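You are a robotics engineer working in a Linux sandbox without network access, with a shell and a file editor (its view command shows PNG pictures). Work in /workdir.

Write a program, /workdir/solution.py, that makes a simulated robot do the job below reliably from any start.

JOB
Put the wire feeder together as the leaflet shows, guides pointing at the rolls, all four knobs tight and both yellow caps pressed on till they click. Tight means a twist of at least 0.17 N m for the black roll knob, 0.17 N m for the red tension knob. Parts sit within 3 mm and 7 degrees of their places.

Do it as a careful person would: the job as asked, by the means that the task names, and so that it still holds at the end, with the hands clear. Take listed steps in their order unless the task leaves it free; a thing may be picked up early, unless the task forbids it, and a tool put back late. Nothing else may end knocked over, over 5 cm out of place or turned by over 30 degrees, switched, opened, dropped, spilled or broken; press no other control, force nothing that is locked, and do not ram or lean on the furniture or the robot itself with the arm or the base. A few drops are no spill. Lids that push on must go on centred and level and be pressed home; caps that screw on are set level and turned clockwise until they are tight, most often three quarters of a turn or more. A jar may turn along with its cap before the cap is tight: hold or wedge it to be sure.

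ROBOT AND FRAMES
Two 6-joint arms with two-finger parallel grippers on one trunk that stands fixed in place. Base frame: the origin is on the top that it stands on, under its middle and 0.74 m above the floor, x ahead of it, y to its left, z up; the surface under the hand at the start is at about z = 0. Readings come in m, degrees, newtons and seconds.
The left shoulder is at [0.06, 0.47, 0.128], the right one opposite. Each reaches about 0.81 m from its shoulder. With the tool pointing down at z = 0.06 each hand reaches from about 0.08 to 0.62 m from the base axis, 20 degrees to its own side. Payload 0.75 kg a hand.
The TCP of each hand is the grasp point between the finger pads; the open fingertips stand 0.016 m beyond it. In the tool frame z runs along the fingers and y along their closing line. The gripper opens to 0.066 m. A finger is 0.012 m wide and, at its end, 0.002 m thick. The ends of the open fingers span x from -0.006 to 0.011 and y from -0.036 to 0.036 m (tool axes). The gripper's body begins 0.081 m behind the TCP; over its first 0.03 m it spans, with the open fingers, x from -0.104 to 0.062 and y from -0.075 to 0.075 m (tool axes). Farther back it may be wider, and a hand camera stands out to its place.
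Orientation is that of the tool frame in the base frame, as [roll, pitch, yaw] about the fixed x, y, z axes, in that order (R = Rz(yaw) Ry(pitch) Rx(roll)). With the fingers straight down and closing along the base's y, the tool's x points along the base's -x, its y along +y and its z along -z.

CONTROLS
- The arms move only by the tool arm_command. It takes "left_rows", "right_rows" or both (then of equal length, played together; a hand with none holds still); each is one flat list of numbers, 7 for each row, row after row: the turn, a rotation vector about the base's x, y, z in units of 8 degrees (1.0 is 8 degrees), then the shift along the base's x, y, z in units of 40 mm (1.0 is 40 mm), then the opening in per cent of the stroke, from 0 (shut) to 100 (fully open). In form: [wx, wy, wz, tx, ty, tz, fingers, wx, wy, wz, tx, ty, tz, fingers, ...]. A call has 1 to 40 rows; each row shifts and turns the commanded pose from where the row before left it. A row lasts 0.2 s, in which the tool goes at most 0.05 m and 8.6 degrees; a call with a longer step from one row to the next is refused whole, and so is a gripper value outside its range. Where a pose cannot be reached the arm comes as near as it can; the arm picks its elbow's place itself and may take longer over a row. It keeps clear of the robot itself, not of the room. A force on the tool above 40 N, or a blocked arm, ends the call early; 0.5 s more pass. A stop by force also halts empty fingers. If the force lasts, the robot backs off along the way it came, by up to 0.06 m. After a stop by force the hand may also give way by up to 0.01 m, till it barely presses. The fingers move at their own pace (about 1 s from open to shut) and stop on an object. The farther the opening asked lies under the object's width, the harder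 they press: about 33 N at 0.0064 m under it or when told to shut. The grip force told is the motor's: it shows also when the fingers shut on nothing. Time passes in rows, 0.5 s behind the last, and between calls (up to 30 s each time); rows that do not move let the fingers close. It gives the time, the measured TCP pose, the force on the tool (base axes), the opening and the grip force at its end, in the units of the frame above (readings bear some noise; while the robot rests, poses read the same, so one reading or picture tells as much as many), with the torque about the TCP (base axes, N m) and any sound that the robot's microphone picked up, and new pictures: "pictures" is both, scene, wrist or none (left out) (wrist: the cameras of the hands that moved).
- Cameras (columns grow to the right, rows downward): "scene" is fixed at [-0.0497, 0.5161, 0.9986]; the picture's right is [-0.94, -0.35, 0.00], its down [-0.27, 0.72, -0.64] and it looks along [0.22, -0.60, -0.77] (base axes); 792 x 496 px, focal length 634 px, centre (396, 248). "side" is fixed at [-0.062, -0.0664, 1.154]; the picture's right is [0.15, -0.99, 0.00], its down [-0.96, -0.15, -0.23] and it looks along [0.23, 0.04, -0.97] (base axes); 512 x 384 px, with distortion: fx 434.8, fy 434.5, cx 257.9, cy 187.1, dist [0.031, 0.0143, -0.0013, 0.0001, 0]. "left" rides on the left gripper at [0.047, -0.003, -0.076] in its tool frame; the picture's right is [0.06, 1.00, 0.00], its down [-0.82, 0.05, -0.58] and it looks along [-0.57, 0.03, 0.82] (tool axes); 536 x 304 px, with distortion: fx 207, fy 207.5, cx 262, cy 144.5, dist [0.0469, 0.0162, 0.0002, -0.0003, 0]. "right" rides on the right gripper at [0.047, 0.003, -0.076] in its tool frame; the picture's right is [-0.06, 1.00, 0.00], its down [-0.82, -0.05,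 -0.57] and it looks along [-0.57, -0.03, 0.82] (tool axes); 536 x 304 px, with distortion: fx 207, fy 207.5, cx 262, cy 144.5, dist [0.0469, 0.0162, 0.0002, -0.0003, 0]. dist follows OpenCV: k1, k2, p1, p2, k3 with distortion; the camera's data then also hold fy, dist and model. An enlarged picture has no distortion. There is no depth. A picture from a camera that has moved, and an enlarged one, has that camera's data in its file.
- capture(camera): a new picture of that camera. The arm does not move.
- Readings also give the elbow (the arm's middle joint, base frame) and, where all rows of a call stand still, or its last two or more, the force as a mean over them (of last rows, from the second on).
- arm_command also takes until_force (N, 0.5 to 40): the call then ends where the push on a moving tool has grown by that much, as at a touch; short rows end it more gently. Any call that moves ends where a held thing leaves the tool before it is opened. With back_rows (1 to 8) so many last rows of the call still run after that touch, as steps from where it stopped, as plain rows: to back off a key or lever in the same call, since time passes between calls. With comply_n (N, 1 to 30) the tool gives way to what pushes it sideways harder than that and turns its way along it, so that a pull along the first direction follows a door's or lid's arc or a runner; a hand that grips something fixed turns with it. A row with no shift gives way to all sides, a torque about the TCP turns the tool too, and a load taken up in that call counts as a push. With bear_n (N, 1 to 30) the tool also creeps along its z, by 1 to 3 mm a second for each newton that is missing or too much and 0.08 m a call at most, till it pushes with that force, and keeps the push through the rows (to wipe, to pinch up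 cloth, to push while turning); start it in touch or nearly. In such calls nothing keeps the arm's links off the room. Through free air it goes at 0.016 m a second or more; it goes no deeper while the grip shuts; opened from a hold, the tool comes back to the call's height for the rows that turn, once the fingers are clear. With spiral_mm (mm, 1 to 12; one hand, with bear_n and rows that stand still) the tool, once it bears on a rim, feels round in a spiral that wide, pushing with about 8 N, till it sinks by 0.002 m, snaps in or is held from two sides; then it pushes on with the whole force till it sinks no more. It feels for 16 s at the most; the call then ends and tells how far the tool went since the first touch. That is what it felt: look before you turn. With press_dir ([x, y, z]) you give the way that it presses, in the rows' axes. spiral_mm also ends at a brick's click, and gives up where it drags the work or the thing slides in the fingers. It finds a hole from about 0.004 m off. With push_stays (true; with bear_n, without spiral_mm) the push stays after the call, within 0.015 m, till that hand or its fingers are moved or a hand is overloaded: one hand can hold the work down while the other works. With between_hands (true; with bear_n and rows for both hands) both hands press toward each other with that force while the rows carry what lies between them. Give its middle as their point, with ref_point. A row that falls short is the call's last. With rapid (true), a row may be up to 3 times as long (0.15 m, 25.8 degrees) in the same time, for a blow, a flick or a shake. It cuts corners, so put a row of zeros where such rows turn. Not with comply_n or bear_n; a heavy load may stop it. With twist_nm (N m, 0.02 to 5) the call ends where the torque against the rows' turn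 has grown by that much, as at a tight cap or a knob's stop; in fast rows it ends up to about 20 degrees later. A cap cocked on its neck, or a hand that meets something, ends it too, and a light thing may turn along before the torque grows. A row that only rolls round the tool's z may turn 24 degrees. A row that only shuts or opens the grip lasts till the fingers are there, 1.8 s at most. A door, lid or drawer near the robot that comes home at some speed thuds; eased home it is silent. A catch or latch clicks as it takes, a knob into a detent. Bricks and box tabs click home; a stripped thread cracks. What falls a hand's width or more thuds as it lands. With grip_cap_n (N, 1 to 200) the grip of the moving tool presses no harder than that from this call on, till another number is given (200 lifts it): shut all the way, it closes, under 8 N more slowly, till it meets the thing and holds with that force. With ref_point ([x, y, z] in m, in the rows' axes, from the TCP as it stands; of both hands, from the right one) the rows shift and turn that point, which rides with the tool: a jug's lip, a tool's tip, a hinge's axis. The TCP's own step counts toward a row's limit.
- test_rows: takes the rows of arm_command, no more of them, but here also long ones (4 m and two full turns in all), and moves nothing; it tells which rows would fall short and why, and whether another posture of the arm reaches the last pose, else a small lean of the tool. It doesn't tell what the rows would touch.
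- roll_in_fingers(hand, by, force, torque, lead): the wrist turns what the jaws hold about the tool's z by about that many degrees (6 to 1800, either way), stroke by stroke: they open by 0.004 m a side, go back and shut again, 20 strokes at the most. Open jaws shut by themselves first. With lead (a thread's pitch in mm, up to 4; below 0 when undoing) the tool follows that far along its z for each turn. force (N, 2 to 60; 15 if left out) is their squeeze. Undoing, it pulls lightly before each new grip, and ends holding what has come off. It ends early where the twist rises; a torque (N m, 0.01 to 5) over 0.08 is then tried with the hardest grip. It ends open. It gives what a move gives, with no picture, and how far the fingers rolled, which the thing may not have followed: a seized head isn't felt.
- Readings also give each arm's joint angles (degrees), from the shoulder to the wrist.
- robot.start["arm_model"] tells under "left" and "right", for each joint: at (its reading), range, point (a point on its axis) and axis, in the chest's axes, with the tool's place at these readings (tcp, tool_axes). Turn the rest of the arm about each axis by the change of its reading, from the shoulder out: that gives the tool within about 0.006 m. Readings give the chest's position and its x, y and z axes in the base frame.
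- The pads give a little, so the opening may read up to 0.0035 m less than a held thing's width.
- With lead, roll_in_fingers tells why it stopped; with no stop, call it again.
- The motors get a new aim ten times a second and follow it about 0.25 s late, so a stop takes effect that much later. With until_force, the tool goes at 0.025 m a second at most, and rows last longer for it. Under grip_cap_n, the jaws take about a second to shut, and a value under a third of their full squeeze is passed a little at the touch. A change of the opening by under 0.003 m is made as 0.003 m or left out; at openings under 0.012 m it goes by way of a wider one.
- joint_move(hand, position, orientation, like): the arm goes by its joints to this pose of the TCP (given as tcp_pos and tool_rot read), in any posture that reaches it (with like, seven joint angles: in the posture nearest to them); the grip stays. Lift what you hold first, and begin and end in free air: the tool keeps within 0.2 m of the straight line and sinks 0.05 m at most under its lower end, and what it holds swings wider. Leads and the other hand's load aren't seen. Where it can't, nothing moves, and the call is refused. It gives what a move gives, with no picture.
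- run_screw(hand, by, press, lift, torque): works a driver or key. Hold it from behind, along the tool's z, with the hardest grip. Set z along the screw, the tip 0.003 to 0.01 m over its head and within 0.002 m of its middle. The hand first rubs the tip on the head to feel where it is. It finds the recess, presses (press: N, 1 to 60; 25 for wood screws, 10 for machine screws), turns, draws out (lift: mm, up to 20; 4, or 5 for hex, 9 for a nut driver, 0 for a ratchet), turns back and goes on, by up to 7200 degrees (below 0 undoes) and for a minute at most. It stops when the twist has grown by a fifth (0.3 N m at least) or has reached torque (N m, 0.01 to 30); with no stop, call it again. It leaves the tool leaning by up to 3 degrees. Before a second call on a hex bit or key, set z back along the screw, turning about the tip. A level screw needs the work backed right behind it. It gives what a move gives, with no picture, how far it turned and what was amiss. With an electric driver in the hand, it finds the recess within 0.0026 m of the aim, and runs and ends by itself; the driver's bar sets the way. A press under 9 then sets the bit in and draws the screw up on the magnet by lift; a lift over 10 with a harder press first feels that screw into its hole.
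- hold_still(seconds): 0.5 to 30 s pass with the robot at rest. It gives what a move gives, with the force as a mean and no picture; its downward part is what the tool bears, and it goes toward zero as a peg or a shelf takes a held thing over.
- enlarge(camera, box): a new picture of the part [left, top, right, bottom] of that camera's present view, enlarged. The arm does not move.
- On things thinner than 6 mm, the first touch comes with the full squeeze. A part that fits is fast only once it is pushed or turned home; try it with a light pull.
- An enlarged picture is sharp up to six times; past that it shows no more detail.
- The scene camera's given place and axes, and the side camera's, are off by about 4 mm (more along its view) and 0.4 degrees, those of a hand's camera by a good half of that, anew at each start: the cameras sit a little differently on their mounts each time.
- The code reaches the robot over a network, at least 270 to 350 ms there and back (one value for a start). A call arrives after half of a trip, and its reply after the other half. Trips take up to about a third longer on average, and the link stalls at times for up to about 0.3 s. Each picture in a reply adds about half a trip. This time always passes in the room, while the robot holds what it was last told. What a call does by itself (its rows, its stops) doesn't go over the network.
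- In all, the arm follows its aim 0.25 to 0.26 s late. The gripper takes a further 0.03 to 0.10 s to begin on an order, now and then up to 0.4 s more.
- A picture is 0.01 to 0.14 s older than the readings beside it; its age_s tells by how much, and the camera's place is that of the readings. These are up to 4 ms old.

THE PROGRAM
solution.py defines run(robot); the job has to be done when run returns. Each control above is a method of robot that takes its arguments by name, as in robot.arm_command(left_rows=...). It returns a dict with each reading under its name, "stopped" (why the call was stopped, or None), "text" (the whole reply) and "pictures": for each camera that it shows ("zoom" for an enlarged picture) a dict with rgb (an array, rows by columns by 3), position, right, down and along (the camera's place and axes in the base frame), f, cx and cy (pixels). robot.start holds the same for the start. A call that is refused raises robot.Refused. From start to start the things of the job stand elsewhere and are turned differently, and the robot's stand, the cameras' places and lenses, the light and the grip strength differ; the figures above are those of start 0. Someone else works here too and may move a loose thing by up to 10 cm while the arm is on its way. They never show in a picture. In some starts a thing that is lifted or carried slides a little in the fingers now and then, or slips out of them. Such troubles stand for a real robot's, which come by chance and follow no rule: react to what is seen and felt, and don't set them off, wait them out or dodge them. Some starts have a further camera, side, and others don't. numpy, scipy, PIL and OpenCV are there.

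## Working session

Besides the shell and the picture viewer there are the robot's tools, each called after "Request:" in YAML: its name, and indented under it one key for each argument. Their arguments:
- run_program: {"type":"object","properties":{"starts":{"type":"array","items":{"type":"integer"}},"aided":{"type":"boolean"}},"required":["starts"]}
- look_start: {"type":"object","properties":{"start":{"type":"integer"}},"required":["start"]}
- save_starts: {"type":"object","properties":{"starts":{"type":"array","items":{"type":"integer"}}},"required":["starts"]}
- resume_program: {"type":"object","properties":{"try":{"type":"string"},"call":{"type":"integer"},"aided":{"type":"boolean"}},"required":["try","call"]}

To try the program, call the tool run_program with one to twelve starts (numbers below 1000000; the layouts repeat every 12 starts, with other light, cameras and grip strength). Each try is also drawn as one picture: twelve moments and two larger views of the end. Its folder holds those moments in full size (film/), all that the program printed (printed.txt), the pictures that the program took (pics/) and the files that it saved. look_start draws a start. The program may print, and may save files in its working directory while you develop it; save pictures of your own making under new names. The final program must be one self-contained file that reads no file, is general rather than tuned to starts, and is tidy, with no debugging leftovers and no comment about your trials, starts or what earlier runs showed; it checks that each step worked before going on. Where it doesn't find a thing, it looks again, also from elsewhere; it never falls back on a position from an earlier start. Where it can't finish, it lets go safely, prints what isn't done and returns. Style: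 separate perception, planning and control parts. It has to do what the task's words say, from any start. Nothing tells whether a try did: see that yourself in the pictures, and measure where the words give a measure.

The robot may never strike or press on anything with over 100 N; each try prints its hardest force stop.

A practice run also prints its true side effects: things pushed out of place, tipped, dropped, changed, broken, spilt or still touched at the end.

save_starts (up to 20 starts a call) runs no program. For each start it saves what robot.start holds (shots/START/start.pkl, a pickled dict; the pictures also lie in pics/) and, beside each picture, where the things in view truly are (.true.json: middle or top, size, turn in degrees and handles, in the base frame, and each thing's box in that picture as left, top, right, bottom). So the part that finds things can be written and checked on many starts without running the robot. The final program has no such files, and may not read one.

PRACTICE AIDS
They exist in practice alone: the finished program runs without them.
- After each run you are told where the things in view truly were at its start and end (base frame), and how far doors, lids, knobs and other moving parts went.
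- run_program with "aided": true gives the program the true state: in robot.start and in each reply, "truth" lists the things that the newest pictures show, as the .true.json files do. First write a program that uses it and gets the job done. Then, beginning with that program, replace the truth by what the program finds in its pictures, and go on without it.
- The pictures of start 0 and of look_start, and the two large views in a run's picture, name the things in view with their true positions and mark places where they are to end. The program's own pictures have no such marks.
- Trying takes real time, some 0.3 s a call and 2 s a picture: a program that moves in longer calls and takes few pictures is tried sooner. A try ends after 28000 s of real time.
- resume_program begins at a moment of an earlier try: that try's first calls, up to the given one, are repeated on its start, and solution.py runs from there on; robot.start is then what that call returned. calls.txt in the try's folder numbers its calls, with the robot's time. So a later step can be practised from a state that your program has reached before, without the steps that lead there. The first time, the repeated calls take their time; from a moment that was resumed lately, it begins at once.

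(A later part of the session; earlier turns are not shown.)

```bash
cd /workdir; cat src/00_head* src/10_* src/20_* src/25_*
```

```text
"""Assembles the wire feeder."""

import itertools
from collections import Counter
from contextlib import contextmanager, suppress
from dataclasses import dataclass
from functools import cache, cached_property

import cv2
import numpy as np
from scipy.spatial import ConvexHull, cKDTree
from scipy.spatial.transform import Rotation
np.set_printoptions(precision=1, suppress=True, linewidth=200)  #D
# =============================================================================
# Geometry
# =============================================================================

MM = 0.001
DEG = np.pi / 180
X, Y, Z = np.eye(3)


def turn(vector):
    """Rotation matrix of a rotation vector."""
    return cv2.Rodrigues(np.asarray(vector, float))[0]


def turn_vector(matrix):
    return Rotation.from_matrix(matrix).as_rotvec()


def frame(position=(0, 0, 0), rotation=None):
    pose = np.eye(4)
    pose[:3, 3] = position
    if rotation is not None:
        pose[:3, :3] = rotation
    return pose


def upright(position, yaw=0.0):
    return frame(position, turn(Z * yaw))


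def inverse(pose):
    return frame(-pose[:3, :3].T @ pose[:3, 3], pose[:3, :3].T)


def carry(pose, points):
    """Points of a frame, given in that frame's parent."""
    return np.asarray(points) @ pose[:3, :3].T + pose[:3, 3]


def shifted(pose, shift):
    return frame(pose[:3, 3] + shift, pose[:3, :3])


def nudged(pose, step):
    """The pose turned about its own origin by step[:3] and shifted by step[3:], in its parent's axes."""
    return frame(pose[:3, 3] + step[3:], turn(step[:3]) @ pose[:3, :3])


def step_between(start, end):
    """The step for which nudged(start, step) is end."""
    return np.r_[turn_vector(end[:3, :3] @ start[:3, :3].T), end[:3, 3] - start[:3, 3]]


def heading(vector):
    return np.arctan2(vector[1], vector[0])


def wrapped(angle, period=2 * np.pi):
    return (angle + period / 2) % period - period / 2


def unit(vectors):
    return vectors / np.maximum(np.linalg.norm(vectors, axis=-1, keepdims=True), 1e-12)


def tilt_of(pose):
    return np.arccos(np.clip(pose[2, 2], -1, 1))


def turn_onto(start, end):
    """The smallest rotation that takes one direction to another."""
    return turn(unit(np.cross(start, end)) * np.arccos(np.clip(start @ end, -1, 1)))


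def turned_about(pose, point, rotation):
    return frame(point + rotation @ (pose[:3, 3] - point), rotation @ pose[:3, :3])


def line_samples(start, end, spacing):
    """Points along a straight edge, and its direction at each."""
    count = max(2, int(round(np.linalg.norm(end - start) / spacing)))
    along = (np.arange(count)[:, None] + 0.5) / count
    return start + along * (end - start), np.tile(unit(end - start), (count, 1))


class Solid:
    """A rigid shape built from boxes and turned pieces; the building methods take millimetres.

    It keeps its edges as sample points (with direction and the normals of the two faces that
    meet there) and its volume as convex pieces (sets of planes), which hide edges behind them.
    """

    SIDES = 12

    def __init__(self, spacing=2.0):
        self.spacing = spacing * MM
        self.creases = np.zeros((0, 4, 3))
        self.cones = []
        self.planes = np.zeros((0, self.SIDES + 2, 4))
        self.corners = []
        self.balls = np.zeros((0, 4))

    def _add_creases(self, points, directions, normals_a, normals_b):
        rows = np.stack(np.broadcast_arrays(points, directions, normals_a, normals_b), axis=1)
        self.creases = np.concatenate([self.creases, rows])

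    def _add_piece(self, normals, corners):
        planes = np.c_[normals, (normals @ corners.T).max(axis=1)]
        self.planes = np.concatenate([self.planes, np.resize(planes, (1,) + self.planes.shape[1:])])
        self.corners.append(corners)
        middle = corners.mean(axis=0)
        self.balls = np.vstack([self.balls, np.r_[middle, np.linalg.norm(corners - middle, axis=1).max()]])

    def block(self, corners, edges=True):
        """A piece with six flat faces; its corners come in the order of a box's (x slowest, z fastest)."""
        grid = np.reshape(corners, (2, 2, 2, 3)) * MM
        normals = np.zeros((3, 2, 3))
        for axis, side in itertools.product(range(3), range(2)):
            face = grid.take(side, axis)
            normal = unit(np.cross(face[1, 1] - face[0, 0], face[1, 0] - face[0, 1]))
            normals[axis, side] = normal * np.sign(normal @ (face[0, 0] - grid.mean(axis=(0, 1, 2))))
        self._add_piece(normals.reshape(6, 3), grid.reshape(8, 3))
        for (i, j), side_i, side_j in itertools.product(((1, 0), (2, 0), (2, 1)), range(2), range(2)) if edges else ():
            start, end = grid.take(side_i, i).take(side_j, j)
            self._add_creases(*line_samples(start, end, self.spacing), normals[i, side_i], normals[j, side_j])
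        return self

    def box(self, low, high, edges=True):
        return self.block(list(itertools.product(*zip(low, high))), edges)

    def turned(self, origin, axis, profile, edges=True, soft=()):
        """A body of revolution; the profile lists (height, radius), soft the rims that show no edge."""
        origin, profile = np.array(origin) * MM, np.array(profile) * MM
        across = unit(np.cross(axis, Y if abs(axis[1]) < 0.9 else X))

        def spokes(count):
            angles = (np.arange(count)[:, None] + 0.5) * 2 * np.pi / count
            return np.cos(angles) * across + np.sin(angles) * np.cross(axis, across)

        slopes = [np.array([-1.0, 0.0])]
        for (h0, r0), (h1, r1) in zip(profile, profile[1:]):
            slopes.append(unit(np.array([r0 - r1, h1 - h0])))
            if h1 > h0:
                ring = spokes(self.SIDES)
                corners = np.r_[origin + h0 * axis + r0 * ring, origin + h1 * axis + r1 * ring]
                self._add_piece(np.r_[slopes[-1][0] * axis + slopes[-1][1] * ring, [axis, -axis]], corners)
                self.planes[-1, :self.SIDES, 3] -= 0.035 * max(r0, r1) * slopes[-1][1]
                if edges and h1 - h0 > 2 * MM:
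                    self.cones.append((origin + h0 * axis, origin + h1 * axis, r0, r1))
        slopes.append(np.array([1.0, 0.0]))
        for i, (height, radius) in enumerate(profile if edges else ()):
            if i not in soft:
                ring = spokes(max(8, int(2 * np.pi * radius / self.spacing)))
                normals = [s[0] * axis + s[1] * ring for s in slopes[i:i + 2]]
                self._add_creases(origin + height * axis + radius * ring, np.cross(axis, ring), *normals)
        return self

    def round_mark(self, middle, radius, normal=Z):
        """The rim of a round hole or patch in a level face."""
        count = max(10, int(2 * np.pi * radius * MM / self.spacing))
        angles = np.arange(count)[:, None] * 2 * np.pi / count
        ring = np.cos(angles) * X + np.sin(angles) * Y
        self._add_creases((middle + radius * ring) * MM, np.cross(Z, ring), normal, normal)
        return self

    def line_mark(self, start, end, normal):
        """A straight edge that shows from the side to which the normal points."""
        self._add_creases(*line_samples(np.array(start) * MM, np.array(end) * MM, self.spacing), normal, normal)
        return self

    def square_mark(self, middle, length, width, normal=Z):
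        """The rim of a rectangular hole in a level face."""
        corners = middle + np.array([(1, 1, 0), (-1, 1, 0), (-1, -1, 0), (1, -1, 0)]) * (length / 2, width / 2, 0)
        for start, end in zip(corners, np.roll(corners, 1, axis=0)):
            self.line_mark(start, end, normal)
        return self

    def edges_from(self, eye):
        """Points and directions of the edges that face an eye, and which of them are outlines."""
        points, directions, normals_a, normals_b = self.creases.transpose(1, 0, 2)
        sight = unit(eye - points)
        facing_a, facing_b = (sight * normals_a).sum(axis=1), (sight * normals_b).sum(axis=1)
        least = np.minimum(facing_a, facing_b)
        keep = (np.maximum(facing_a, facing_b) > 0.05) & ((least < 0) | (least > 0.12))
        found = [(points[keep], directions[keep], least[keep] < 0)]
        for foot, head, r0, r1 in self.cones:
            length = np.linalg.norm(head - foot)
            axis = (head - foot) / length
            height = (eye - foot) @ axis
            aside = eye - foot - height * axis
            cosine = (r0 + (r1 - r0) * height / length) / max(np.linalg.norm(aside), 1e-9)
            if abs(cosine) < 0.97:
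                toward = unit(aside)
                sideways = np.sqrt(1 - cosine ** 2) * np.cross(axis, toward)
                for spoke in (cosine * toward + sideways, cosine * toward - sideways):
                    limb = line_samples(foot + r0 * spoke, head + r1 * spoke, self.spacing)
                    found.append((*limb, np.ones(len(limb[0]), bool)))
        points, directions, outline = (np.concatenate(column) for column in zip(*found))
        seen = ~self.hides(eye, points, -0.15 * MM)
        return points[seen], directions[seen], outline[seen]

    def hides(self, eye, points, margin):
        """Which points lie, seen from the eye, in or behind this solid grown by a margin."""
        rays = points - eye
        to_balls = self.balls[:, :3] - eye
        miss = (to_balls ** 2).sum(axis=1) - (unit(rays) @ to_balls.T) ** 2
        ray, piece = np.nonzero(miss < (self.balls[:, 3] + 2 * abs(margin)) ** 2)
        room = (self.planes[..., 3] + margin - self.planes[..., :3] @ eye)[piece]
        rate = np.einsum('nkj,nj->nk', self.planes[piece, :, :3], rays[ray])
        rate[np.abs(rate) < 1e-12] = 1e-12
        enter = np.where(rate < 0, room / rate, 0.0).max(axis=1, initial=0.0)
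        leave = np.where(rate > 0, room / rate, 1.0).min(axis=1, initial=1.0)
        hidden = np.zeros(len(points), bool)
        hidden[ray[enter < leave]] = True
        return hidden

    def clearance(self, points):
        """About how far each point lies outside the solid (below zero: inside)."""
        beyond = points @ self.planes[..., :3].reshape(-1, 3).T - self.planes[..., 3].ravel()
        return beyond.reshape(len(points), len(self.planes), -1).max(axis=2).min(axis=1)

    @cached_property
    def points(self):
        return np.concatenate(self.corners)

    @cached_property
    def middle(self):
        return (self.points.min(axis=0) + self.points.max(axis=0)) / 2

    @cached_property
    def radius(self):
        return np.linalg.norm(self.points - self.middle, axis=1).max()
# =============================================================================
# The feeder and its parts (millimetres)
# =============================================================================
# The plate's frame lies on its top face, in the middle pocket: x runs along the wire (blue to
# brass), y toward the motor. A part's frame lies under its middle; a guide points along its x.

PLATE_HEIGHT = 35 * MM
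POCKETS = [(-94, 0), (0, 0), (94, 0)]
SHAFTS = [(-45, -20), (45, -20)]
PINS = [(-19, 46.1), (19, 46.1)]
STUDS = [(-71, 46.1), (71, 46.1)]


def plate_shape():
    shape = Solid(3.0).box((-118, -55, -8), (118, 70, 0)).box((-115.5, -52.5, -35), (115.5, 67.5, -8))
    shape.box((-26, 70, -35), (26, 122, 17), edges=False).turned((0, 96, -8), X, [(26, 25), (110, 25)], edges=False)
    shape.box((-141, -13, -35), (141, 13, -29), edges=False)
    shape.spacing = 2 * MM
    for x, y in POCKETS:
        shape.square_mark((x, y, 0), 23, 15)
    for x, y in SHAFTS:
        shape.turned((x, y, 0), Z, [(0, 14.9), (5.6, 14.9)]).turned((x, y, 0), Z, [(19.2, 2.8), (30.2, 2.8)])
        shape.box((x - 5.7, y - 5.7, 5.6), (x + 5.7, y + 5.7, 19.2))
    for x, y in PINS:
        shape.turned((x, y, 0), Z, [(0, 3.9), (25.9, 3.9)])
    for x, y in STUDS:
        shape.turned((x, y, 0), Z, [(0, 3.7), (32.7, 3.7)])
    return shape


def roll_shape():
    shape = Solid(1.5).turned((0, 0, 0), Z, [(0.3, 19.9), (13.3, 19.9), (14, 19.4)], soft=(1,))
    shape.spacing = 0.8 * MM
    return shape.square_mark((0, 0, 14), 12.5, 12.5).square_mark((0, 0, 0.3), 12.5, 12.5, -Z)


def lever_shape():
    shape = Solid(2.0).box((-37, -12, 0), (37, 12, 18)).box((-11, -42, 0), (11, -12, 3), edges=False)
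    shape.turned((0, -31.1, 0), Z, [(5, 15.1), (18.5, 15.1), (19.3, 14.5)], soft=(1,)).round_mark((0, -31.1, 19.3), 11.1)
    shape.turned((0, -31.1, 0), Z, [(19.3, 5.5), (23, 4.5)], edges=False)
    shape.spacing = 1 * MM
    for x in (-26, 26):
        shape.round_mark((x, 0, 18), 4.65).round_mark((x, 0, 0), 4.65, -Z)
    return shape


def knob_shape(radius, height, chamfer, bore):
    shape = Solid(1.2).turned((0, 0, 0), Z, [(0, radius), (height - chamfer, radius), (height, radius - chamfer)])
    shape.spacing = 0.6 * MM
    return shape.round_mark((0, 0, 0), bore, -Z)


def grip(point, width, degrees=90):
    """A pinch: where the pads' middle lies on the part, their closing line, and the width between them."""
    return np.array(point) * MM, turn(Z * degrees * DEG) @ X, width * MM


@dataclass(eq=False)
class Kind:
    """A sort of part. `period` is the turn after which it looks the same (0: it is round).
    Its `grips` are firm enough to fit it by; the `spare_grips` only serve to move it."""
    name: str
    colour: str
    shape: Solid
    period: float
    grips: list
    spare_grips: tuple = ()

    @cached_property
    def spins(self):
        """The turns about its own axis that leave it as it is."""
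        return [upright((0, 0, 0), angle) for angle in np.arange(0, 359 * DEG, self.period or 15 * DEG)]

    @cached_property
    def rests(self):
        """The poses in which it can lie on a level top, with its middle over the origin; upright comes first."""
        faces, middle, downs = ConvexHull(self.shape.points).equations, self.shape.middle, []
        for face in faces[np.argsort(faces[:, 2])]:
            under_middle = middle - face[:3] * (face[:3] @ middle + face[3])
            margin = 1.5 * MM * (Z - face[2] * face[:3])
            stable = all((faces @ np.r_[under_middle + side * margin, 1]).max() < 1e-9 for side in (-1, 1))
            if stable and all(spin[:3, :3] @ down @ face[:3] < 0.93 for down in downs for spin in self.spins):
                downs.append(face[:3])
        poses = [frame(rotation=turn_onto(unit(down + 1e-9 * Y), -Z)) @ frame(-middle) for down in downs]
        return [shifted(pose, -carry(pose, self.shape.points)[:, 2].min() * Z) for pose in poses]


@dataclass(eq=False)
class Step:
    """One part to fit. All heights count up from its seat: it first meets the plate at `entry`
    (with the point `leading` of its underside) and slides down freely as far as `rest`."""
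    kind: Kind
    place: tuple
    yaw: float
    entry: float
    rest: float = 0.0
    fastening: str = ''
    leading: tuple = (0, 0)

    @property
    def seat(self):
        return upright(np.array(self.place) * MM, self.yaw)

    def holds_down(self, other):
        return bool(self.fastening) and other is not self and np.hypot(*np.subtract(self.place, other.place)[:2]) < 30

    def __str__(self):
        return f'{self.kind.name} ({("inlet side", "middle", "outlet side")[int(np.sign(self.place[0])) + 1]})'


def guide(name, colour, tail):
    shape = Solid(1.2).box((-10.9, -6.9, 0), (10.9, 6.9, 29.9)).turned((0, 0, 21), X, NOSE, soft=(1,))
    shape.turned((0, 0, 21), -X, tail, soft=range(1, len(tail) - 1))
    front, back = NOSE[-1][0], tail[-1][0]
    spare_grips = (grip((12, 0, 26), 13), grip((-12, 0, 26), 13), grip(((front - back) / 2, 0, 21), front + back, 0))
    if tail is NOSE:
        return Kind(name, colour, shape, 180 * DEG, [grip((0, 0, 21), 14)], spare_grips[1:])
    return Kind(name, colour, shape, 360 * DEG, [grip((0, 0, 21), 14)], (*spare_grips, grip((3 - back, 0, 24), 2 * tail[-1][1])))


NOSE = [(10.9, 4.95), (17.2, 4.95), (28.1, 1.7)]
PLATE = plate_shape()
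PLATE_TOP = np.array([(-118, -55, 35), (118, -55, 35), (118, 70, 35), (-118, 70, 35)]) * MM
MOTOR_TOP = np.array([(x, y, 46) for x in range(-20, 105, 8) for y in (84, 96, 108)]) * MM

BLUE_GUIDE = guide('blue guide', 'blue', [(10.9, 4), (20.2, 6.9)])
WHITE_GUIDE = guide('white guide', 'white', NOSE)
BRASS_GUIDE = guide('brass guide', 'brass', [(10.9, 5.5), (23, 5.5)])
ROLL = Kind('drive roll', 'steel', roll_shape(), 90 * DEG, [grip((0, 0, 11.5), 40, degrees) for degrees in (90, 75, 105)])
ROLL_KNOB = Kind('black roll knob', 'black', knob_shape(12.7, 18, 1.6, 3.4), 0, [grip((0, 0, 11.5), 25)])
LEVER = Kind('pressure arm', 'steel', lever_shape(), 360 * DEG, [grip((x, 0, 10.5), 24) for x in (-28, 28)])
CAP = Kind('yellow cap', 'yellow', knob_shape(8, 16, 1.3, 4.3), 0, [grip((0, 0, 12.5), 16)])
TENSION_KNOB = Kind('red tension knob', 'red', knob_shape(12.7, 32, 1.6, 4.3), 0, [grip((0, 0, 18), 25)])

LEAFLET_STEPS = [
    Step(BLUE_GUIDE, (*POCKETS[0], -8), 0, 8 * MM),
    Step(WHITE_GUIDE, (*POCKETS[1], -8), 0, 8 * MM),
    Step(BRASS_GUIDE, (*POCKETS[2], -8), np.pi, 8 * MM),
    *(Step(ROLL, (*shaft, 6), 0, 13.5 * MM) for shaft in SHAFTS),
    *(Step(ROLL_KNOB, (*shaft, 20), 0, 10.5 * MM, 6 * MM, 'thread') for shaft in SHAFTS),
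    *(Step(LEVER, (45 * side, 46.1, 0), 0, 33 * MM, leading=(26 * side, 0)) for side in (-1, 1)),
    *(Step(CAP, (*pin, 18), 0, 8 * MM, 3 * MM, 'snap') for pin in PINS),
    *(Step(TENSION_KNOB, (*stud, 18), 0, 15 * MM, 8 * MM, 'thread') for stud in STUDS),
]

LEAFLET_FACE = np.array([(-209, 0, 2), (209, 0, 2), (209, 151, 263), (-209, 151, 263)]) * MM
LEAFLET = Solid().block([(x, y, z) for x in (-222, 222) for y, z in ((-3, 0), (150, 267), (198, 0), (162, 267))], edges=False)
TABLE_GRID = np.array([(x, y, 0) for x in np.arange(-0.06, 0.66, 0.015) for y in np.arange(-0.58, 0.30, 0.015)])
# =============================================================================
# The robot's own shapes (millimetres; the hand in its tool frame)
# =============================================================================

PAD_MIDDLE = np.array([2.6, 0, 0]) * MM
PINCH = np.array([1.5, 0, 8]) * MM
FINGERS_DOWN = frame(rotation=turn(X * np.pi))
FULL_OPENING = 66 * MM
ARM_BASE = (Solid().turned((0, 0, 0), Z, [(0, 108), (10, 108)], edges=False)
            .turned((0, 0, 0), Z, [(10, 62), (70, 78), (160, 78)], edges=False)
            .box((-200, -55, 0), (0, 55, 60), edges=False))
TRUNK = (Solid().turned((0, 0, 0), Z, [(0, 47), (40, 47), (95, 32)], edges=False)
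         .turned((0, 0, 60), unit(np.array([-0.3, 0, 1])), [(0, 22), (600, 22)], edges=False))


def finger_shapes(opening):
    """The two fingers; their edges are the lines that stand out in the hand camera's pictures."""
    shape = Solid(1.5)
    for side in (-1, 1):
        def place(points):
            return (np.array(points) + (0, opening / 2 / MM, 0)) * (1, side, 1) + PAD_MIDDLE / MM
        shape.block(place([(-36.0, 8.6, -70), (-4.6, 0, 16), (-36.0, 36.0, -70), (-4.6, 3.3, 16),
                           (23.3, 8.6, -70), (4.6, 0, 16), (23.3, 36.0, -70), (4.6, 3.3, 16)]), edges=False)
        shape.block(place(list(itertools.product((-36, 25), (24, 44), (-70, -43)))), edges=False)
        for line in ([(4.97, 3.89, 14.92), (11.40, 15.12, -14.60)], [(3.8, -0.06, 16), (-3.8, -0.06, 16)],
                     [(-5.40, 0.13, 14.17), (-26.96, 6.17, -45)]):
            shape.line_mark(*place(line), X)
    return shape


@cache
def hand_points(opening):
    """Points all over the fingers and the hand, to test what they would touch."""
    finger = []
    for z in (16, 12, 7, 2, -4, -12, -22, -32):
        back = 16 - z
        finger += itertools.product(np.linspace(-5 - 0.36 * back, 5 + 0.22 * back, 3 + back // 12), (0, 3.5 + 0.38 * back), [z])
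    finger += itertools.product((-36, -16, 5, 25), (6, 25, 44), (-43, -70, -111))
    finger = np.array(finger) + (PAD_MIDDLE + opening / 2 * Y) / MM
    body = [*itertools.product((-104, -75), (-25, 0, 25), (-80, -115, -150)), *itertools.product((62,), (-20, 20), (-70, -111)),
            *itertools.product((-35, 35), (-35, 35), (-150, -190, -230))]
    return np.concatenate([finger, finger * (1, -1, 1), body]) * MM
```

```bash
cd /workdir; cat src/30_* src/35_* src/38_*
```

```text
# =============================================================================
# Perception: pictures, and fitting shapes to their edges
# =============================================================================

class View:
    """One picture with its camera model. `pose` is the camera's place in the base frame."""

    def __init__(self, picture):
        self.rgb = np.ascontiguousarray(picture['rgb'], np.uint8)
        self.image = cv2.GaussianBlur(self.rgb.astype(np.float32), (0, 0), 0.6)
        self.focal = np.array([picture['f'], picture.get('fy', picture['f'])], float)
        self.centre = np.array([picture['cx'], picture['cy']], float) - 0.5
        self.distortion = np.array(picture.get('dist', np.zeros(5)), float)
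        axes = np.column_stack([picture[name] for name in ('right', 'down', 'along')])
        left, _, right = np.linalg.svd(axes)
        self.pose = frame(picture['position'], left @ right)
        self.size = np.array(self.rgb.shape[1::-1])
        self.free = np.ones(self.rgb.shape[:2], bool)

    def pixels(self, points):
        """Pixel places of points given in the camera's frame."""
        depth = np.maximum(points[:, 2], 1e-3)
        x, y = np.clip(points[:, 0] / depth, -3, 3), np.clip(points[:, 1] / depth, -3, 3)
        k1, k2, p1, p2, k3 = self.distortion
        r2 = x * x + y * y
        gain = 1 + r2 * (k1 + r2 * (k2 + r2 * k3))
        bent = np.stack([x * gain + 2 * p1 * x * y + p2 * (r2 + 2 * x * x),
                         y * gain + p1 * (r2 + 2 * y * y) + 2 * p2 * x * y], axis=1)
        return bent * self.focal + self.centre

    def pixels_of_base(self, points):
        return self.pixels(carry(inverse(self.pose), np.atleast_2d(points)))

    def values(self, mark, points):
        """What a map of the picture holds at points of the base frame; zero where the view doesn't show them."""
        pixels = self.pixels_of_base(points.reshape(-1, 3)).reshape(-1, points.shape[-2], 2)
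        return cv2.remap(np.float32(mark * self.free), np.float32(pixels), None, cv2.INTER_LINEAR).reshape(points.shape[:-1])

    def rays(self, pixels):
        """The sight lines through pixels, in the camera's frame."""
        matrix = np.array([[self.focal[0], 0, self.centre[0]], [0, self.focal[1], self.centre[1]], [0, 0, 1]])
        flat = cv2.undistortPoints(np.reshape(pixels, (-1, 1, 2)).astype(float), matrix, self.distortion)[:, 0]
        return np.c_[flat, np.ones(len(flat))]

    def leave_out(self, solid, camera):
        """Marks the pixels that show a solid close by as covered; the camera's pose is given in its frame."""
        columns, rows = np.meshgrid(*(np.arange(1.5, length, 4) for length in self.size))
        covered = solid.hides(camera[:3, 3], carry(camera, self.rays(np.dstack([columns, rows]))), 1.5 * MM)
        self.free &= cv2.resize(np.float32(covered.reshape(rows.shape)), tuple(self.size)) < 0.4

    def on_level(self, pixels, height):
        """Where the sight lines through pixels meet a level plane, in the base frame."""
        rays = self.rays(pixels) @ self.pose[:3, :3].T
        return self.pose[:3, 3] + rays * ((height - self.pose[2, 3]) / np.minimum(rays[:, 2:], -1e-3))

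    def shows(self, pixels, border=2):
        """Which pixel places lie in the picture and aren't covered by the fingers."""
        inside = ((pixels >= border) & (pixels <= self.size - 1 - border)).all(axis=1)
        column, row = np.round(pixels[inside]).astype(int).T
        inside[inside] = self.free[row, column]
        return inside

    @cached_property
    def edge_maps(self):
        """How clear an edge there is at each pixel (0 to 255), for each of eight directions of its normal."""
        by_column = cv2.Sobel(self.image, cv2.CV_32F, 1, 0, scale=0.25)
        by_row = cv2.Sobel(self.image, cv2.CV_32F, 0, 1, scale=0.25)
        cc, cr, rr = ((a * b).sum(axis=2) for a, b in ((by_column, by_column), (by_column, by_row), (by_row, by_row)))
        floor = cc + rr + (6.0 + 0.1 * self.image.mean(axis=2)) ** 2
        maps = []
        for angle in np.arange(8) * np.pi / 8:
            c, s = float(np.cos(angle)), float(np.sin(angle))
            clear = ((c * c * cc + 2 * c * s * cr + s * s * rr) / floor) ** 3 * self.free
            maps.append(np.uint8(255 * cv2.GaussianBlur(clear, (0, 0), 1.0)))
        return np.array(maps)

    def sample(self, pixels):
        pixels = pixels.astype(np.float32)
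        return cv2.remap(self.image, pixels[..., 0], pixels[..., 1], cv2.INTER_LINEAR, borderMode=cv2.BORDER_REPLICATE)


@dataclass
class Fit:
    """A shape's pose in a camera's frame, with how firmly the picture fixes it."""
    pose: np.ndarray
    information: np.ndarray
    support: float
    count: int


class EdgeSet:
    """The visible edge points of a solid at a pose in a view's camera frame."""

    def __init__(self, view, solid, pose, screens=()):
        points, directions, outline = solid.edges_from(inverse(pose)[:3, 3])
        in_camera = carry(pose, points)
        seen = view.shows(view.pixels(in_camera)) & (in_camera[:, 2] > 0.02)
        for other, other_pose, margin in screens:
            back = inverse(other_pose)
            seen[seen] = ~other.hides(back[:3, 3], carry(back, in_camera[seen]), margin)
        self.view, self.points, self.directions, self.outline = view, points[seen], directions[seen], outline[seen]

    def __len__(self):
        return len(self.points)

    def project(self, pose):
        """Pixel places of the points, and the edges' normals in the picture."""
        pixels = self.view.pixels(carry(pose, self.points))
        along = unit(self.view.pixels(carry(pose, self.points + 1e-4 * self.directions)) - pixels)
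        return pixels, along[:, ::-1] * (1, -1)

    def slopes(self, pose, pixels, normals):
        """How each point moves along its normal (pixels) with a small step of the pose."""
        in_camera = carry(pose, self.points)
        by_shift = np.stack([((self.view.pixels(in_camera + 1e-5 * axis) - pixels) * normals).sum(axis=1)
                             for axis in (X, Y, Z)], axis=1) / 1e-5
        return np.c_[np.cross(in_camera - pose[:3, 3], by_shift), by_shift]

    def candidates(self, pixels, normals, reach):
        """Colour edges found along each normal: their offsets (pixels) and strengths (0 to 1)."""
        offsets = np.arange(-reach - 1.5, reach + 1.6, 0.5)
        line = pixels[:, None] + offsets[:, None] * normals[:, None]
        aside = (normals[:, ::-1] * (1, -1))[:, None]
        colour = sum(self.view.sample(line + k * aside) for k in (-1.2, 0, 1.2)) / 3
        jump = np.linalg.norm(colour[:, 3:] - colour[:, :-3], axis=2)
        level = colour[:, 2:-3].mean(axis=2)
        before, peak, after = jump[:, :-2], jump[:, 1:-1], jump[:, 2:]
        places = offsets[2:-3] + 0.25 + 0.25 * np.clip((before - after) / np.minimum(before - 2 * peak + after, -1e-6), -1, 1)
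        contrast = (peak / (4.0 + 0.07 * level)) ** 2
        return places, np.where((peak > before) & (peak >= after), contrast / (1 + contrast), 0.0) ** 2


def slide_onto_edges(view, solid, pose, reach, screens=()):
    """Tries all shifts of the solid's edges across the picture: gives the best one (pixels) and its score."""
    edges = EdgeSet(view, solid, pose, screens)
    if len(edges) < 10:
        return np.zeros(2), 0.0
    pixels, normals = edges.project(pose)
    bins = np.round(np.arctan2(normals[:, 1], normals[:, 0]) * 8 / np.pi).astype(int) % 8
    reach, stride = int(reach), 1 + len(edges) // 200
    votes = np.zeros((2 * reach + 1, 2 * reach + 1), np.int32)
    for (column, row), direction in zip(np.round(pixels[::stride]).astype(int) - reach, bins[::stride]):
        patch = view.edge_maps[direction, max(row, 0):row + 2 * reach + 1, max(column, 0):column + 2 * reach + 1]
        top, left = max(-row, 0), max(-column, 0)
        votes[top:top + patch.shape[0], left:left + patch.shape[1]] += patch
    row, column = np.unravel_index(votes.argmax(), votes.shape)
    return np.array([column, row]) - reach, votes.max() / 255 / len(bins[::stride])


def match_edges(places, strengths, expected, spread):
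    """Softly pairs edge points with the candidates near them: gives offsets to go, and weights."""
    misses = places - expected[:, None]
    odds = strengths * np.exp(-0.5 * (misses / spread) ** 2)
    total = odds.sum(axis=1) + 1e-9
    return (odds * misses).sum(axis=1) / total, total / (total + 0.15)


def refine_pose(view, solid, pose, covariance, reach=5.0, screens=(), prior=None):
    """Moves a solid (pose in the camera's frame) until its edges lie on the picture's edges.

    The covariance is that of a step (see `nudged`) away from the prior pose; reach is how
    many pixels the edges may be off at first.
    """
    prior = pose if prior is None else prior
    stiffness = np.linalg.inv(covariance)
    for reach, spreads in ((reach, np.geomspace(reach / 2, 1.0, 5)), (3.0, (1.0, 0.8, 0.7, 0.6))):
        edges = EdgeSet(view, solid, pose, screens)
        if len(edges) < 10:
            return Fit(pose, np.zeros((6, 6)), 0.0, len(edges))
        pixels, normals = edges.project(pose)
        places, strengths = edges.candidates(pixels, normals, reach)
        slopes = edges.slopes(pose, pixels, normals)
        from_prior, step = step_between(prior, pose), np.zeros(6)
        for spread in np.repeat(spreads, 2):
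            misses, weights = match_edges(places, strengths, slopes @ step, spread)
            pull = slopes.T * (weights / (1.5 * spread) ** 2)
            information = pull @ slopes
            step += np.linalg.solve(information + stiffness, pull @ misses - stiffness @ (from_prior + step))
        pose = nudged(pose, step)
    near = strengths * np.exp(-0.5 * ((places - (slopes @ step)[:, None]) / 0.8) ** 2)
    return Fit(pose, information, float(near.max(axis=1).mean()), len(edges))


def locate(view, solid, pose, covariance, screens=(), guesses=1):
    """Finds a solid near an expected pose: slides several guesses onto the edges and refines the best."""
    edges = EdgeSet(view, solid, pose, screens)
    if len(edges) < 10:
        return Fit(pose, np.zeros((6, 6)), 0.0, len(edges))
    middle = edges.points.mean(axis=0, keepdims=True)
    pixel = view.pixels(carry(pose, middle))[0]
    moves = np.column_stack([view.pixels(carry(nudged(pose, 1e-5 * step), middle))[0] - pixel for step in np.eye(6)]) / 1e-5
    in_pixels = moves @ covariance @ moves.T + 0.25 * np.eye(2)
    step_per_pixel = covariance @ moves.T @ np.linalg.inv(in_pixels)
    reach = np.clip(3 * np.sqrt(in_pixels.diagonal().max()), 3, 70)
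    steps = np.random.default_rng(0).normal(size=(guesses, 6)) @ np.linalg.cholesky(covariance).T
    steps[0] = 0
    slid = []
    for step in steps:
        step = step - step_per_pixel @ moves @ step
        shift, score = slide_onto_edges(view, solid, nudged(pose, step), reach, screens)
        slid.append((score, nudged(pose, step + step_per_pixel @ shift)))
    slid.sort(key=lambda entry: -entry[0])
    starts = [start for _, start in slid[:1 + guesses // 10]] + [pose]
    fits = [refine_pose(view, solid, start, covariance, 6.0, screens, pose) for start in starts]
    return max(fits, key=lambda fit: fit.support * min(1.0, fit.count / (0.7 * len(edges))))


def in_axes(covariance, rotation):
    """The covariance of a step, for a step whose two vectors are multiplied by the rotation."""
    both = np.kron(np.eye(2), rotation)
    return both @ covariance @ both.T


def about_point(covariance, lever):
    """The covariance of a step, taken about a point that lies a lever away from its own."""
    move = np.eye(6)
    move[3:, :3] = np.cross(np.eye(3), lever).T
    return move @ covariance @ move.T


def scatter(degrees, millimetres):
    """A step's covariance from its standard deviations."""
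    return np.diag(np.r_[np.broadcast_to(degrees, 3) * DEG, np.broadcast_to(millimetres, 3) * MM] ** 2)
# =============================================================================
# Perception: colours, the plate and the leaflets
# =============================================================================

def ramp(value, zero, one):
    return np.clip((value - zero) / (one - zero), 0, 1)


class Colours:
    """A view's colours as seen against the table's own, which takes out light and colour cast."""

    def __init__(self, view):
        self.view = view
        red, green, blue = np.log(view.image + 6).transpose(2, 0, 1)
        tones = np.stack([red - green, blue - green, green], axis=2)
        pixels = view.pixels_of_base(TABLE_GRID)
        column, row = np.round(pixels[view.shows(pixels)]).astype(int).T
        samples = tones[row, column]
        wood = samples[(samples[:, 0] > 0.08) & (samples[:, 1] < -0.2)]
        self.table_tone = np.median(wood, axis=0) if len(wood) > 10 else np.array([0.3, -0.4, 4.6])
        self.redder, self.bluer, self.lighter = (tones - np.float32(self.table_tone)).transpose(2, 0, 1)

    @cached_property
    def marks(self):
        """For each colour's name, how much each pixel has that colour (0 to 1)."""
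        redder, bluer, lighter = self.redder, self.bluer, self.lighter
        neutral = ramp(redder, -0.42, -0.3) * ramp(redder, 0.2, 0.08) * ramp(bluer, -0.2, -0.08)
        grey, dark = neutral * ramp(bluer, 0.07, 0.18), neutral * ramp(lighter, -1.0, -1.4)
        golden = ramp(redder, 0.36, 0.24) * ramp(redder, -0.3, -0.15)
        return {'wood': ramp(np.hypot(redder, bluer), 0.22, 0.12) * ramp(lighter, -1.2, -0.8),
                'teal': ramp(redder, -0.4, -0.6) * ramp(bluer, 0.75, 0.6),
                'paper': ramp(bluer, 0.12, 0.22) * ramp(lighter, 0.0, 0.25),
                'steel': grey,
                'white': grey * ramp(lighter, -0.9, -0.5),
                'black': np.maximum(grey * ramp(lighter, 0.4, 0.0), dark),
                'blue': ramp(bluer, 0.42, 0.58) * ramp(redder, -0.1, -0.2),
                'red': ramp(redder, 0.3, 0.5) * ramp(bluer, -0.5, -0.3),
                'brass': golden * ramp(bluer, -0.1, -0.25),
                'yellow': golden * ramp(bluer, -0.25, -0.5)}


def rectangle_probes(corners):
    """Points inside and just outside a rectangle, and the weight of each (below zero outside)."""
    origin, along, across = corners[0], corners[1] - corners[0], corners[3] - corners[0]
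    size = np.linalg.norm([along, across], axis=1)
    spots = np.random.default_rng(0).uniform(-20 * MM, size + 20 * MM, (900, 2))
    depth = np.minimum(spots, size - spots).min(axis=1)
    keep = (depth < 15 * MM) | (np.arange(len(spots)) % 6 == 0)
    inside = depth[keep] > 0
    return origin + spots[keep] / size @ [along, across], np.where(inside, 1 / inside.sum(), -0.7 / (~inside).sum())


def best_placement(marks, corners, tries):
    """Where a rectangle (x, y, yaw) best covers what is marked in several views, and how well.

    marks: (view, how much each pixel has the rectangle's colour, weight). tries: places to start from.
    """
    probes, weights = rectangle_probes(corners)
    random = np.random.default_rng(0)

    def cover(places, stride):
        x, y, z = probes[::stride].T
        cos, sin = np.cos(places[:, 2:]), np.sin(places[:, 2:])
        points = np.stack(np.broadcast_arrays(places[:, :1] + cos * x - sin * y, places[:, 1:2] + sin * x + cos * y, z), axis=2)
        return sum(weight * stride * view.values(mark - 0.25, points) @ weights[::stride] for view, mark, weight in marks)

    for spread, stride in ((30, 6), (20, 4), (10, 3), (5, 2), (2, 1)):
        best = tries[np.argsort(-cover(tries, stride))[:15]]
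        tries = np.r_[best, np.repeat(best, 20, axis=0) + random.normal(size=(20 * len(best), 3)) * spread * MM * (1, 1, 6)]
    scores = cover(tries, 1)
    x, y, yaw = tries[scores.argmax()]
    return upright((x, y, 0), yaw), scores.max()


def find_plate(views):
    """The plate's rough pose, or None. Its motor tells which way round it stands."""
    marks = [Colours(view).marks for view in views]
    tries = np.random.default_rng(0).uniform((0.0, -0.6, -np.pi), (0.65, 0.3, 0), (3000, 3))
    pose, score = best_placement([(view, mark['teal'], 1.0) for view, mark in zip(views, marks)], PLATE_TOP, tries)

    def motor_seen(pose):
        return sum(view.values(mark['black'] - mark['wood'], carry(pose, MOTOR_TOP)).sum() for view, mark in zip(views, marks))

    pose = max(pose, pose @ upright((0, 15 * MM, 0), np.pi), key=motor_seen)
    return shifted(pose, PLATE_HEIGHT * Z) if score > 0.2 else None


def find_leaflets(views, weights):
    """The poses of the leaflets, which stand on the table facing the robot."""
    marks = [(view, Colours(view).marks['paper'], weight) for view, weight in zip(views, weights)]
    tries = np.random.default_rng(0).uniform((0.33, -0.55, -125 * DEG), (0.65, 0.5, -55 * DEG), (2000, 3))
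    found = []
    while len(found) < 2:
        pose, score = best_placement(marks, LEAFLET_FACE, tries)
        print('   leaflet', carry(pose, (0, .0955, 0)) / MM, heading(pose[:3, 0]) / DEG, score)  #D
        if score < 0.1:
            break
        found.append(pose)
        tries = tries[np.linalg.norm(tries[:, :2] - pose[:2, 3], axis=1) > 0.42]
    return found
# =============================================================================
# Perception: spotting parts by colour and outline
# =============================================================================

def hidden_by(solids, eye, points, margin):
    """Which points lie, seen from the eye, in or behind any of the solids, given as (shape, pose)."""
    hidden = np.zeros(len(points), bool)
    for shape, pose in solids:
        back = inverse(pose)
        hidden[~hidden] = shape.hides(carry(back, eye), carry(back, points[~hidden]), margin)
    return hidden


class Patch:
    """The piece of a view around a place, seen square on: where it has a colour, and where known things cover it."""

    CELL = 1.5 * MM

    def __init__(self, view, mark, middle, radius, level, solids):
        eye, ahead = view.pose[:3, 3], carry(inverse(view.pose), middle)
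        self.pose = view.pose @ frame(rotation=turn_onto(Z, unit(ahead)))
        self.distance, self.level, self.half = np.linalg.norm(ahead), level, int(radius / self.CELL) + 6
        across = np.arange(-self.half, self.half + 1) * self.CELL
        size = (len(across), len(across))
        rays = np.dstack([*np.meshgrid(across, across), np.full(size, self.distance)]).reshape(-1, 3) @ self.pose[:3, :3].T
        pixels = view.pixels_of_base(eye + rays)
        self.near = [(shape, pose) for shape, pose in solids
                     if np.hypot(*carry(inverse(self.pose) @ pose, shape.middle)[:2]) < shape.radius + 2 * radius]

        def open_down_to(height, margin):
            points = eye + rays * (height - eye[2]) / np.minimum(rays[:, 2:], -1e-3)
            return (view.shows(pixels) & ~hidden_by(self.near, eye, points, margin)).reshape(size)

        self.mark = cv2.remap(mark, np.float32(pixels.reshape(*size, 2)), None, cv2.INTER_LINEAR)
        self.shown, self.plain = open_down_to(middle[2], MM), open_down_to(level + 3.5 * MM, 3 * MM)

    def outline(self, kind, pose, whole=False):
        """The cells that a part covers with its colour; the sides of steel parts mirror the table instead."""
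        cells = np.zeros_like(self.mark)
        for corners in kind.shape.corners:
            corners = carry(pose, corners)
            if kind.colour == 'steel' and not whole:
                corners = corners[corners[:, 2] > max(corners[:, 2].mean(), self.level + 4 * MM)]
            seen = carry(inverse(self.pose), corners)
            places = seen[:, :2] / seen[:, 2:] * self.distance / self.CELL + self.half
            if len(places):
                cv2.fillConvexPoly(cells, cv2.convexHull(np.int32(16 * places)), 1.0, shift=4)
        return cells

    def slide(self, kind, pose, reach):
        """Shifts a part at its level to where it covers most of the colour: gives how much, and the pose."""
        reach = int(reach / self.CELL)
        gains = cv2.matchTemplate((self.mark - 0.4) * self.shown, self.outline(kind, pose)[reach:-reach, reach:-reach], cv2.TM_CCORR)
        row, column = np.unravel_index(gains.argmax(), gains.shape)
        shift = self.pose[:3, :2] @ (column - reach, row - reach) * self.CELL
        return gains.max(), shifted(pose, shift - self.pose[:3, 2] * shift[2] / self.pose[2, 2])

    def judge(self, kind, pose):
        """How much of a part shows, and how much more of the colour there is inside its outline than around it."""
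        away = cv2.distanceTransform(np.uint8(self.outline(kind, pose, whole=True) == 0), cv2.DIST_L2, 3)
        inside, around = (self.outline(kind, pose) > 0) & self.shown, (away > 1.2) & (away < 4.2) & self.plain
        return self.shown[away < 2.2].mean(), self.mark[inside].sum() / (inside.sum() + 1) - self.mark[around].sum() / (around.sum() + 1)


@dataclass(eq=False)
class Part:
    """A part and its pose (in the base frame, or in the tool's while it is held), and how well it was seen."""
    kind: Kind
    pose: np.ndarray
    distance: float = np.inf
    share: float = 0.0
    contrast: float = 0.0
    support: float = 0.0

    @property
    def middle(self):
        return carry(self.pose, self.kind.shape.middle)

    @property
    def level(self):
        return carry(self.pose, self.kind.shape.points)[:, 2].min()

    @property
    def likeness(self):
        return self.contrast + self.support - 0.1 * (tilt_of(self.pose) > 0.3)

    @property
    def sharpness(self):
        return self.share ** 2 / self.distance


def turned_by_bore(view, part):
    """A knob's or cap's pose, end over end if need be: only the dark bore tells one end from the other."""
    eye, angles = view.pose[:3, 3], np.arange(0, 360, 20)[:, None] * DEG
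    poses = (part.pose, part.pose @ turned_about(frame(), part.kind.shape.middle, turn(X * np.pi)))
    bore_shows, bore_hidden = sorted(poses, key=lambda pose: carry(inverse(pose), eye)[2])
    ring = np.cos(angles) * X + np.sin(angles) * Y
    inner, outer = (np.median(view.values(view.image.sum(axis=2), carry(bore_shows, radius * ring))) for radius in (2 * MM, 6 * MM))
    global RATIO; RATIO = inner / (outer + 1e-9)  #D
    return bore_shows if inner < 0.73 * outer else bore_hidden


def match_part(view, mark, kind, place, rests, solids):
    """The part of a kind that best explains the view near a place on a level top."""
    reach = max(12 * MM, 0.4 * kind.shape.radius)
    patch = Patch(view, mark, place + kind.shape.middle[2] * Z, kind.shape.radius + reach, place[2], solids)
    tries = [patch.slide(kind, upright(place, yaw) @ rest, reach) for rest in rests
             for yaw in np.arange(0, 2 * np.pi if tilt_of(rest) > 0.3 else kind.period or 0.1, 15.001 * DEG)]
    tries.sort(key=lambda entry: -entry[0])
    found = [Part(kind, tries[0][1], patch.distance, *patch.judge(kind, tries[0][1]))]
    if found[0].share < 0.35 or found[0].contrast < 0.38:
        return found[0]
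    to_camera = inverse(view.pose)
    screens = [(shape, to_camera @ pose, MM) for shape, pose in patch.near]
    doubt = in_axes(scatter((0.2, 0.2, 6), (2, 2, 0.5)), to_camera[:3, :3])
    for gain, pose in tries[:6 * len(rests)]:
        if gain >= 0.75 * tries[0][0]:
            fit = locate(view, kind.shape, to_camera @ pose, doubt, screens)
            pose = nudged(pose, step_between(pose, view.pose @ fit.pose) * (0, 0, 1, 1, 1, 0))
            found.append(Part(kind, pose, patch.distance, *patch.judge(kind, pose), fit.support))
    best = max(found, key=lambda part: part.likeness + 0.3 * part.share)
    if len(rests) > 1 and not kind.period:
        best.pose = turned_by_bore(view, best)
    return best


def spot_parts(view, marks, wanted, solids, plate):
    """Possible parts in the patches of colour that no known solid explains; wanted maps kinds to their rests."""
    eye, found = view.pose[:3, 3], []
    pixels = np.dstack(np.meshgrid(*(np.arange(1.5, length, 4) for length in view.size)))
    tops = view.on_level(pixels, PLATE_HEIGHT + 3.5 * MM)
    on_plate = (np.abs(carry(inverse(plate), tops) - PLATE_TOP.mean(axis=0)) < np.ptp(PLATE_TOP, axis=0) / 2)[:, :2].all(axis=1)
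    points = np.where(on_plate[:, None], tops, view.on_level(pixels, 3.5 * MM))
    plain = ~hidden_by(solids, eye, points, 3 * MM) & (np.linalg.norm(points - eye, axis=1) < 0.45)
    plain, on_plate = (cv2.resize(np.float32(flags.reshape(pixels.shape[:2])), tuple(view.size)) > 0.5 for flags in (plain, on_plate))
    for kind, rests in wanted.items():
        blobs = np.uint8((cv2.GaussianBlur(marks[kind.colour], (0, 0), 1.2) > 0.4) & plain & view.free)
        _, _, sizes, middles = cv2.connectedComponentsWithStats(blobs)
        for count, pixel in zip(sizes[1:, cv2.CC_STAT_AREA], middles[1:]):
            level = PLATE_HEIGHT * on_plate[int(pixel[1]), int(pixel[0])]
            middle = view.on_level(pixel, level + kind.shape.middle[2])[0]
            ahead = carry(inverse(view.pose), middle)
            area = count * ahead[2] ** 3 / np.linalg.norm(ahead) / view.focal.prod()
            on_table = (np.abs(middle - TABLE_GRID.mean(axis=0)) < np.ptp(TABLE_GRID, axis=0) / 2)[:2].all()
            if on_table and 0.2 < area / kind.shape.radius ** 2 < 4.5:
                found.append(match_part(view, marks[kind.colour], kind, np.r_[middle[:2], level], rests, solids))
    return found
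```

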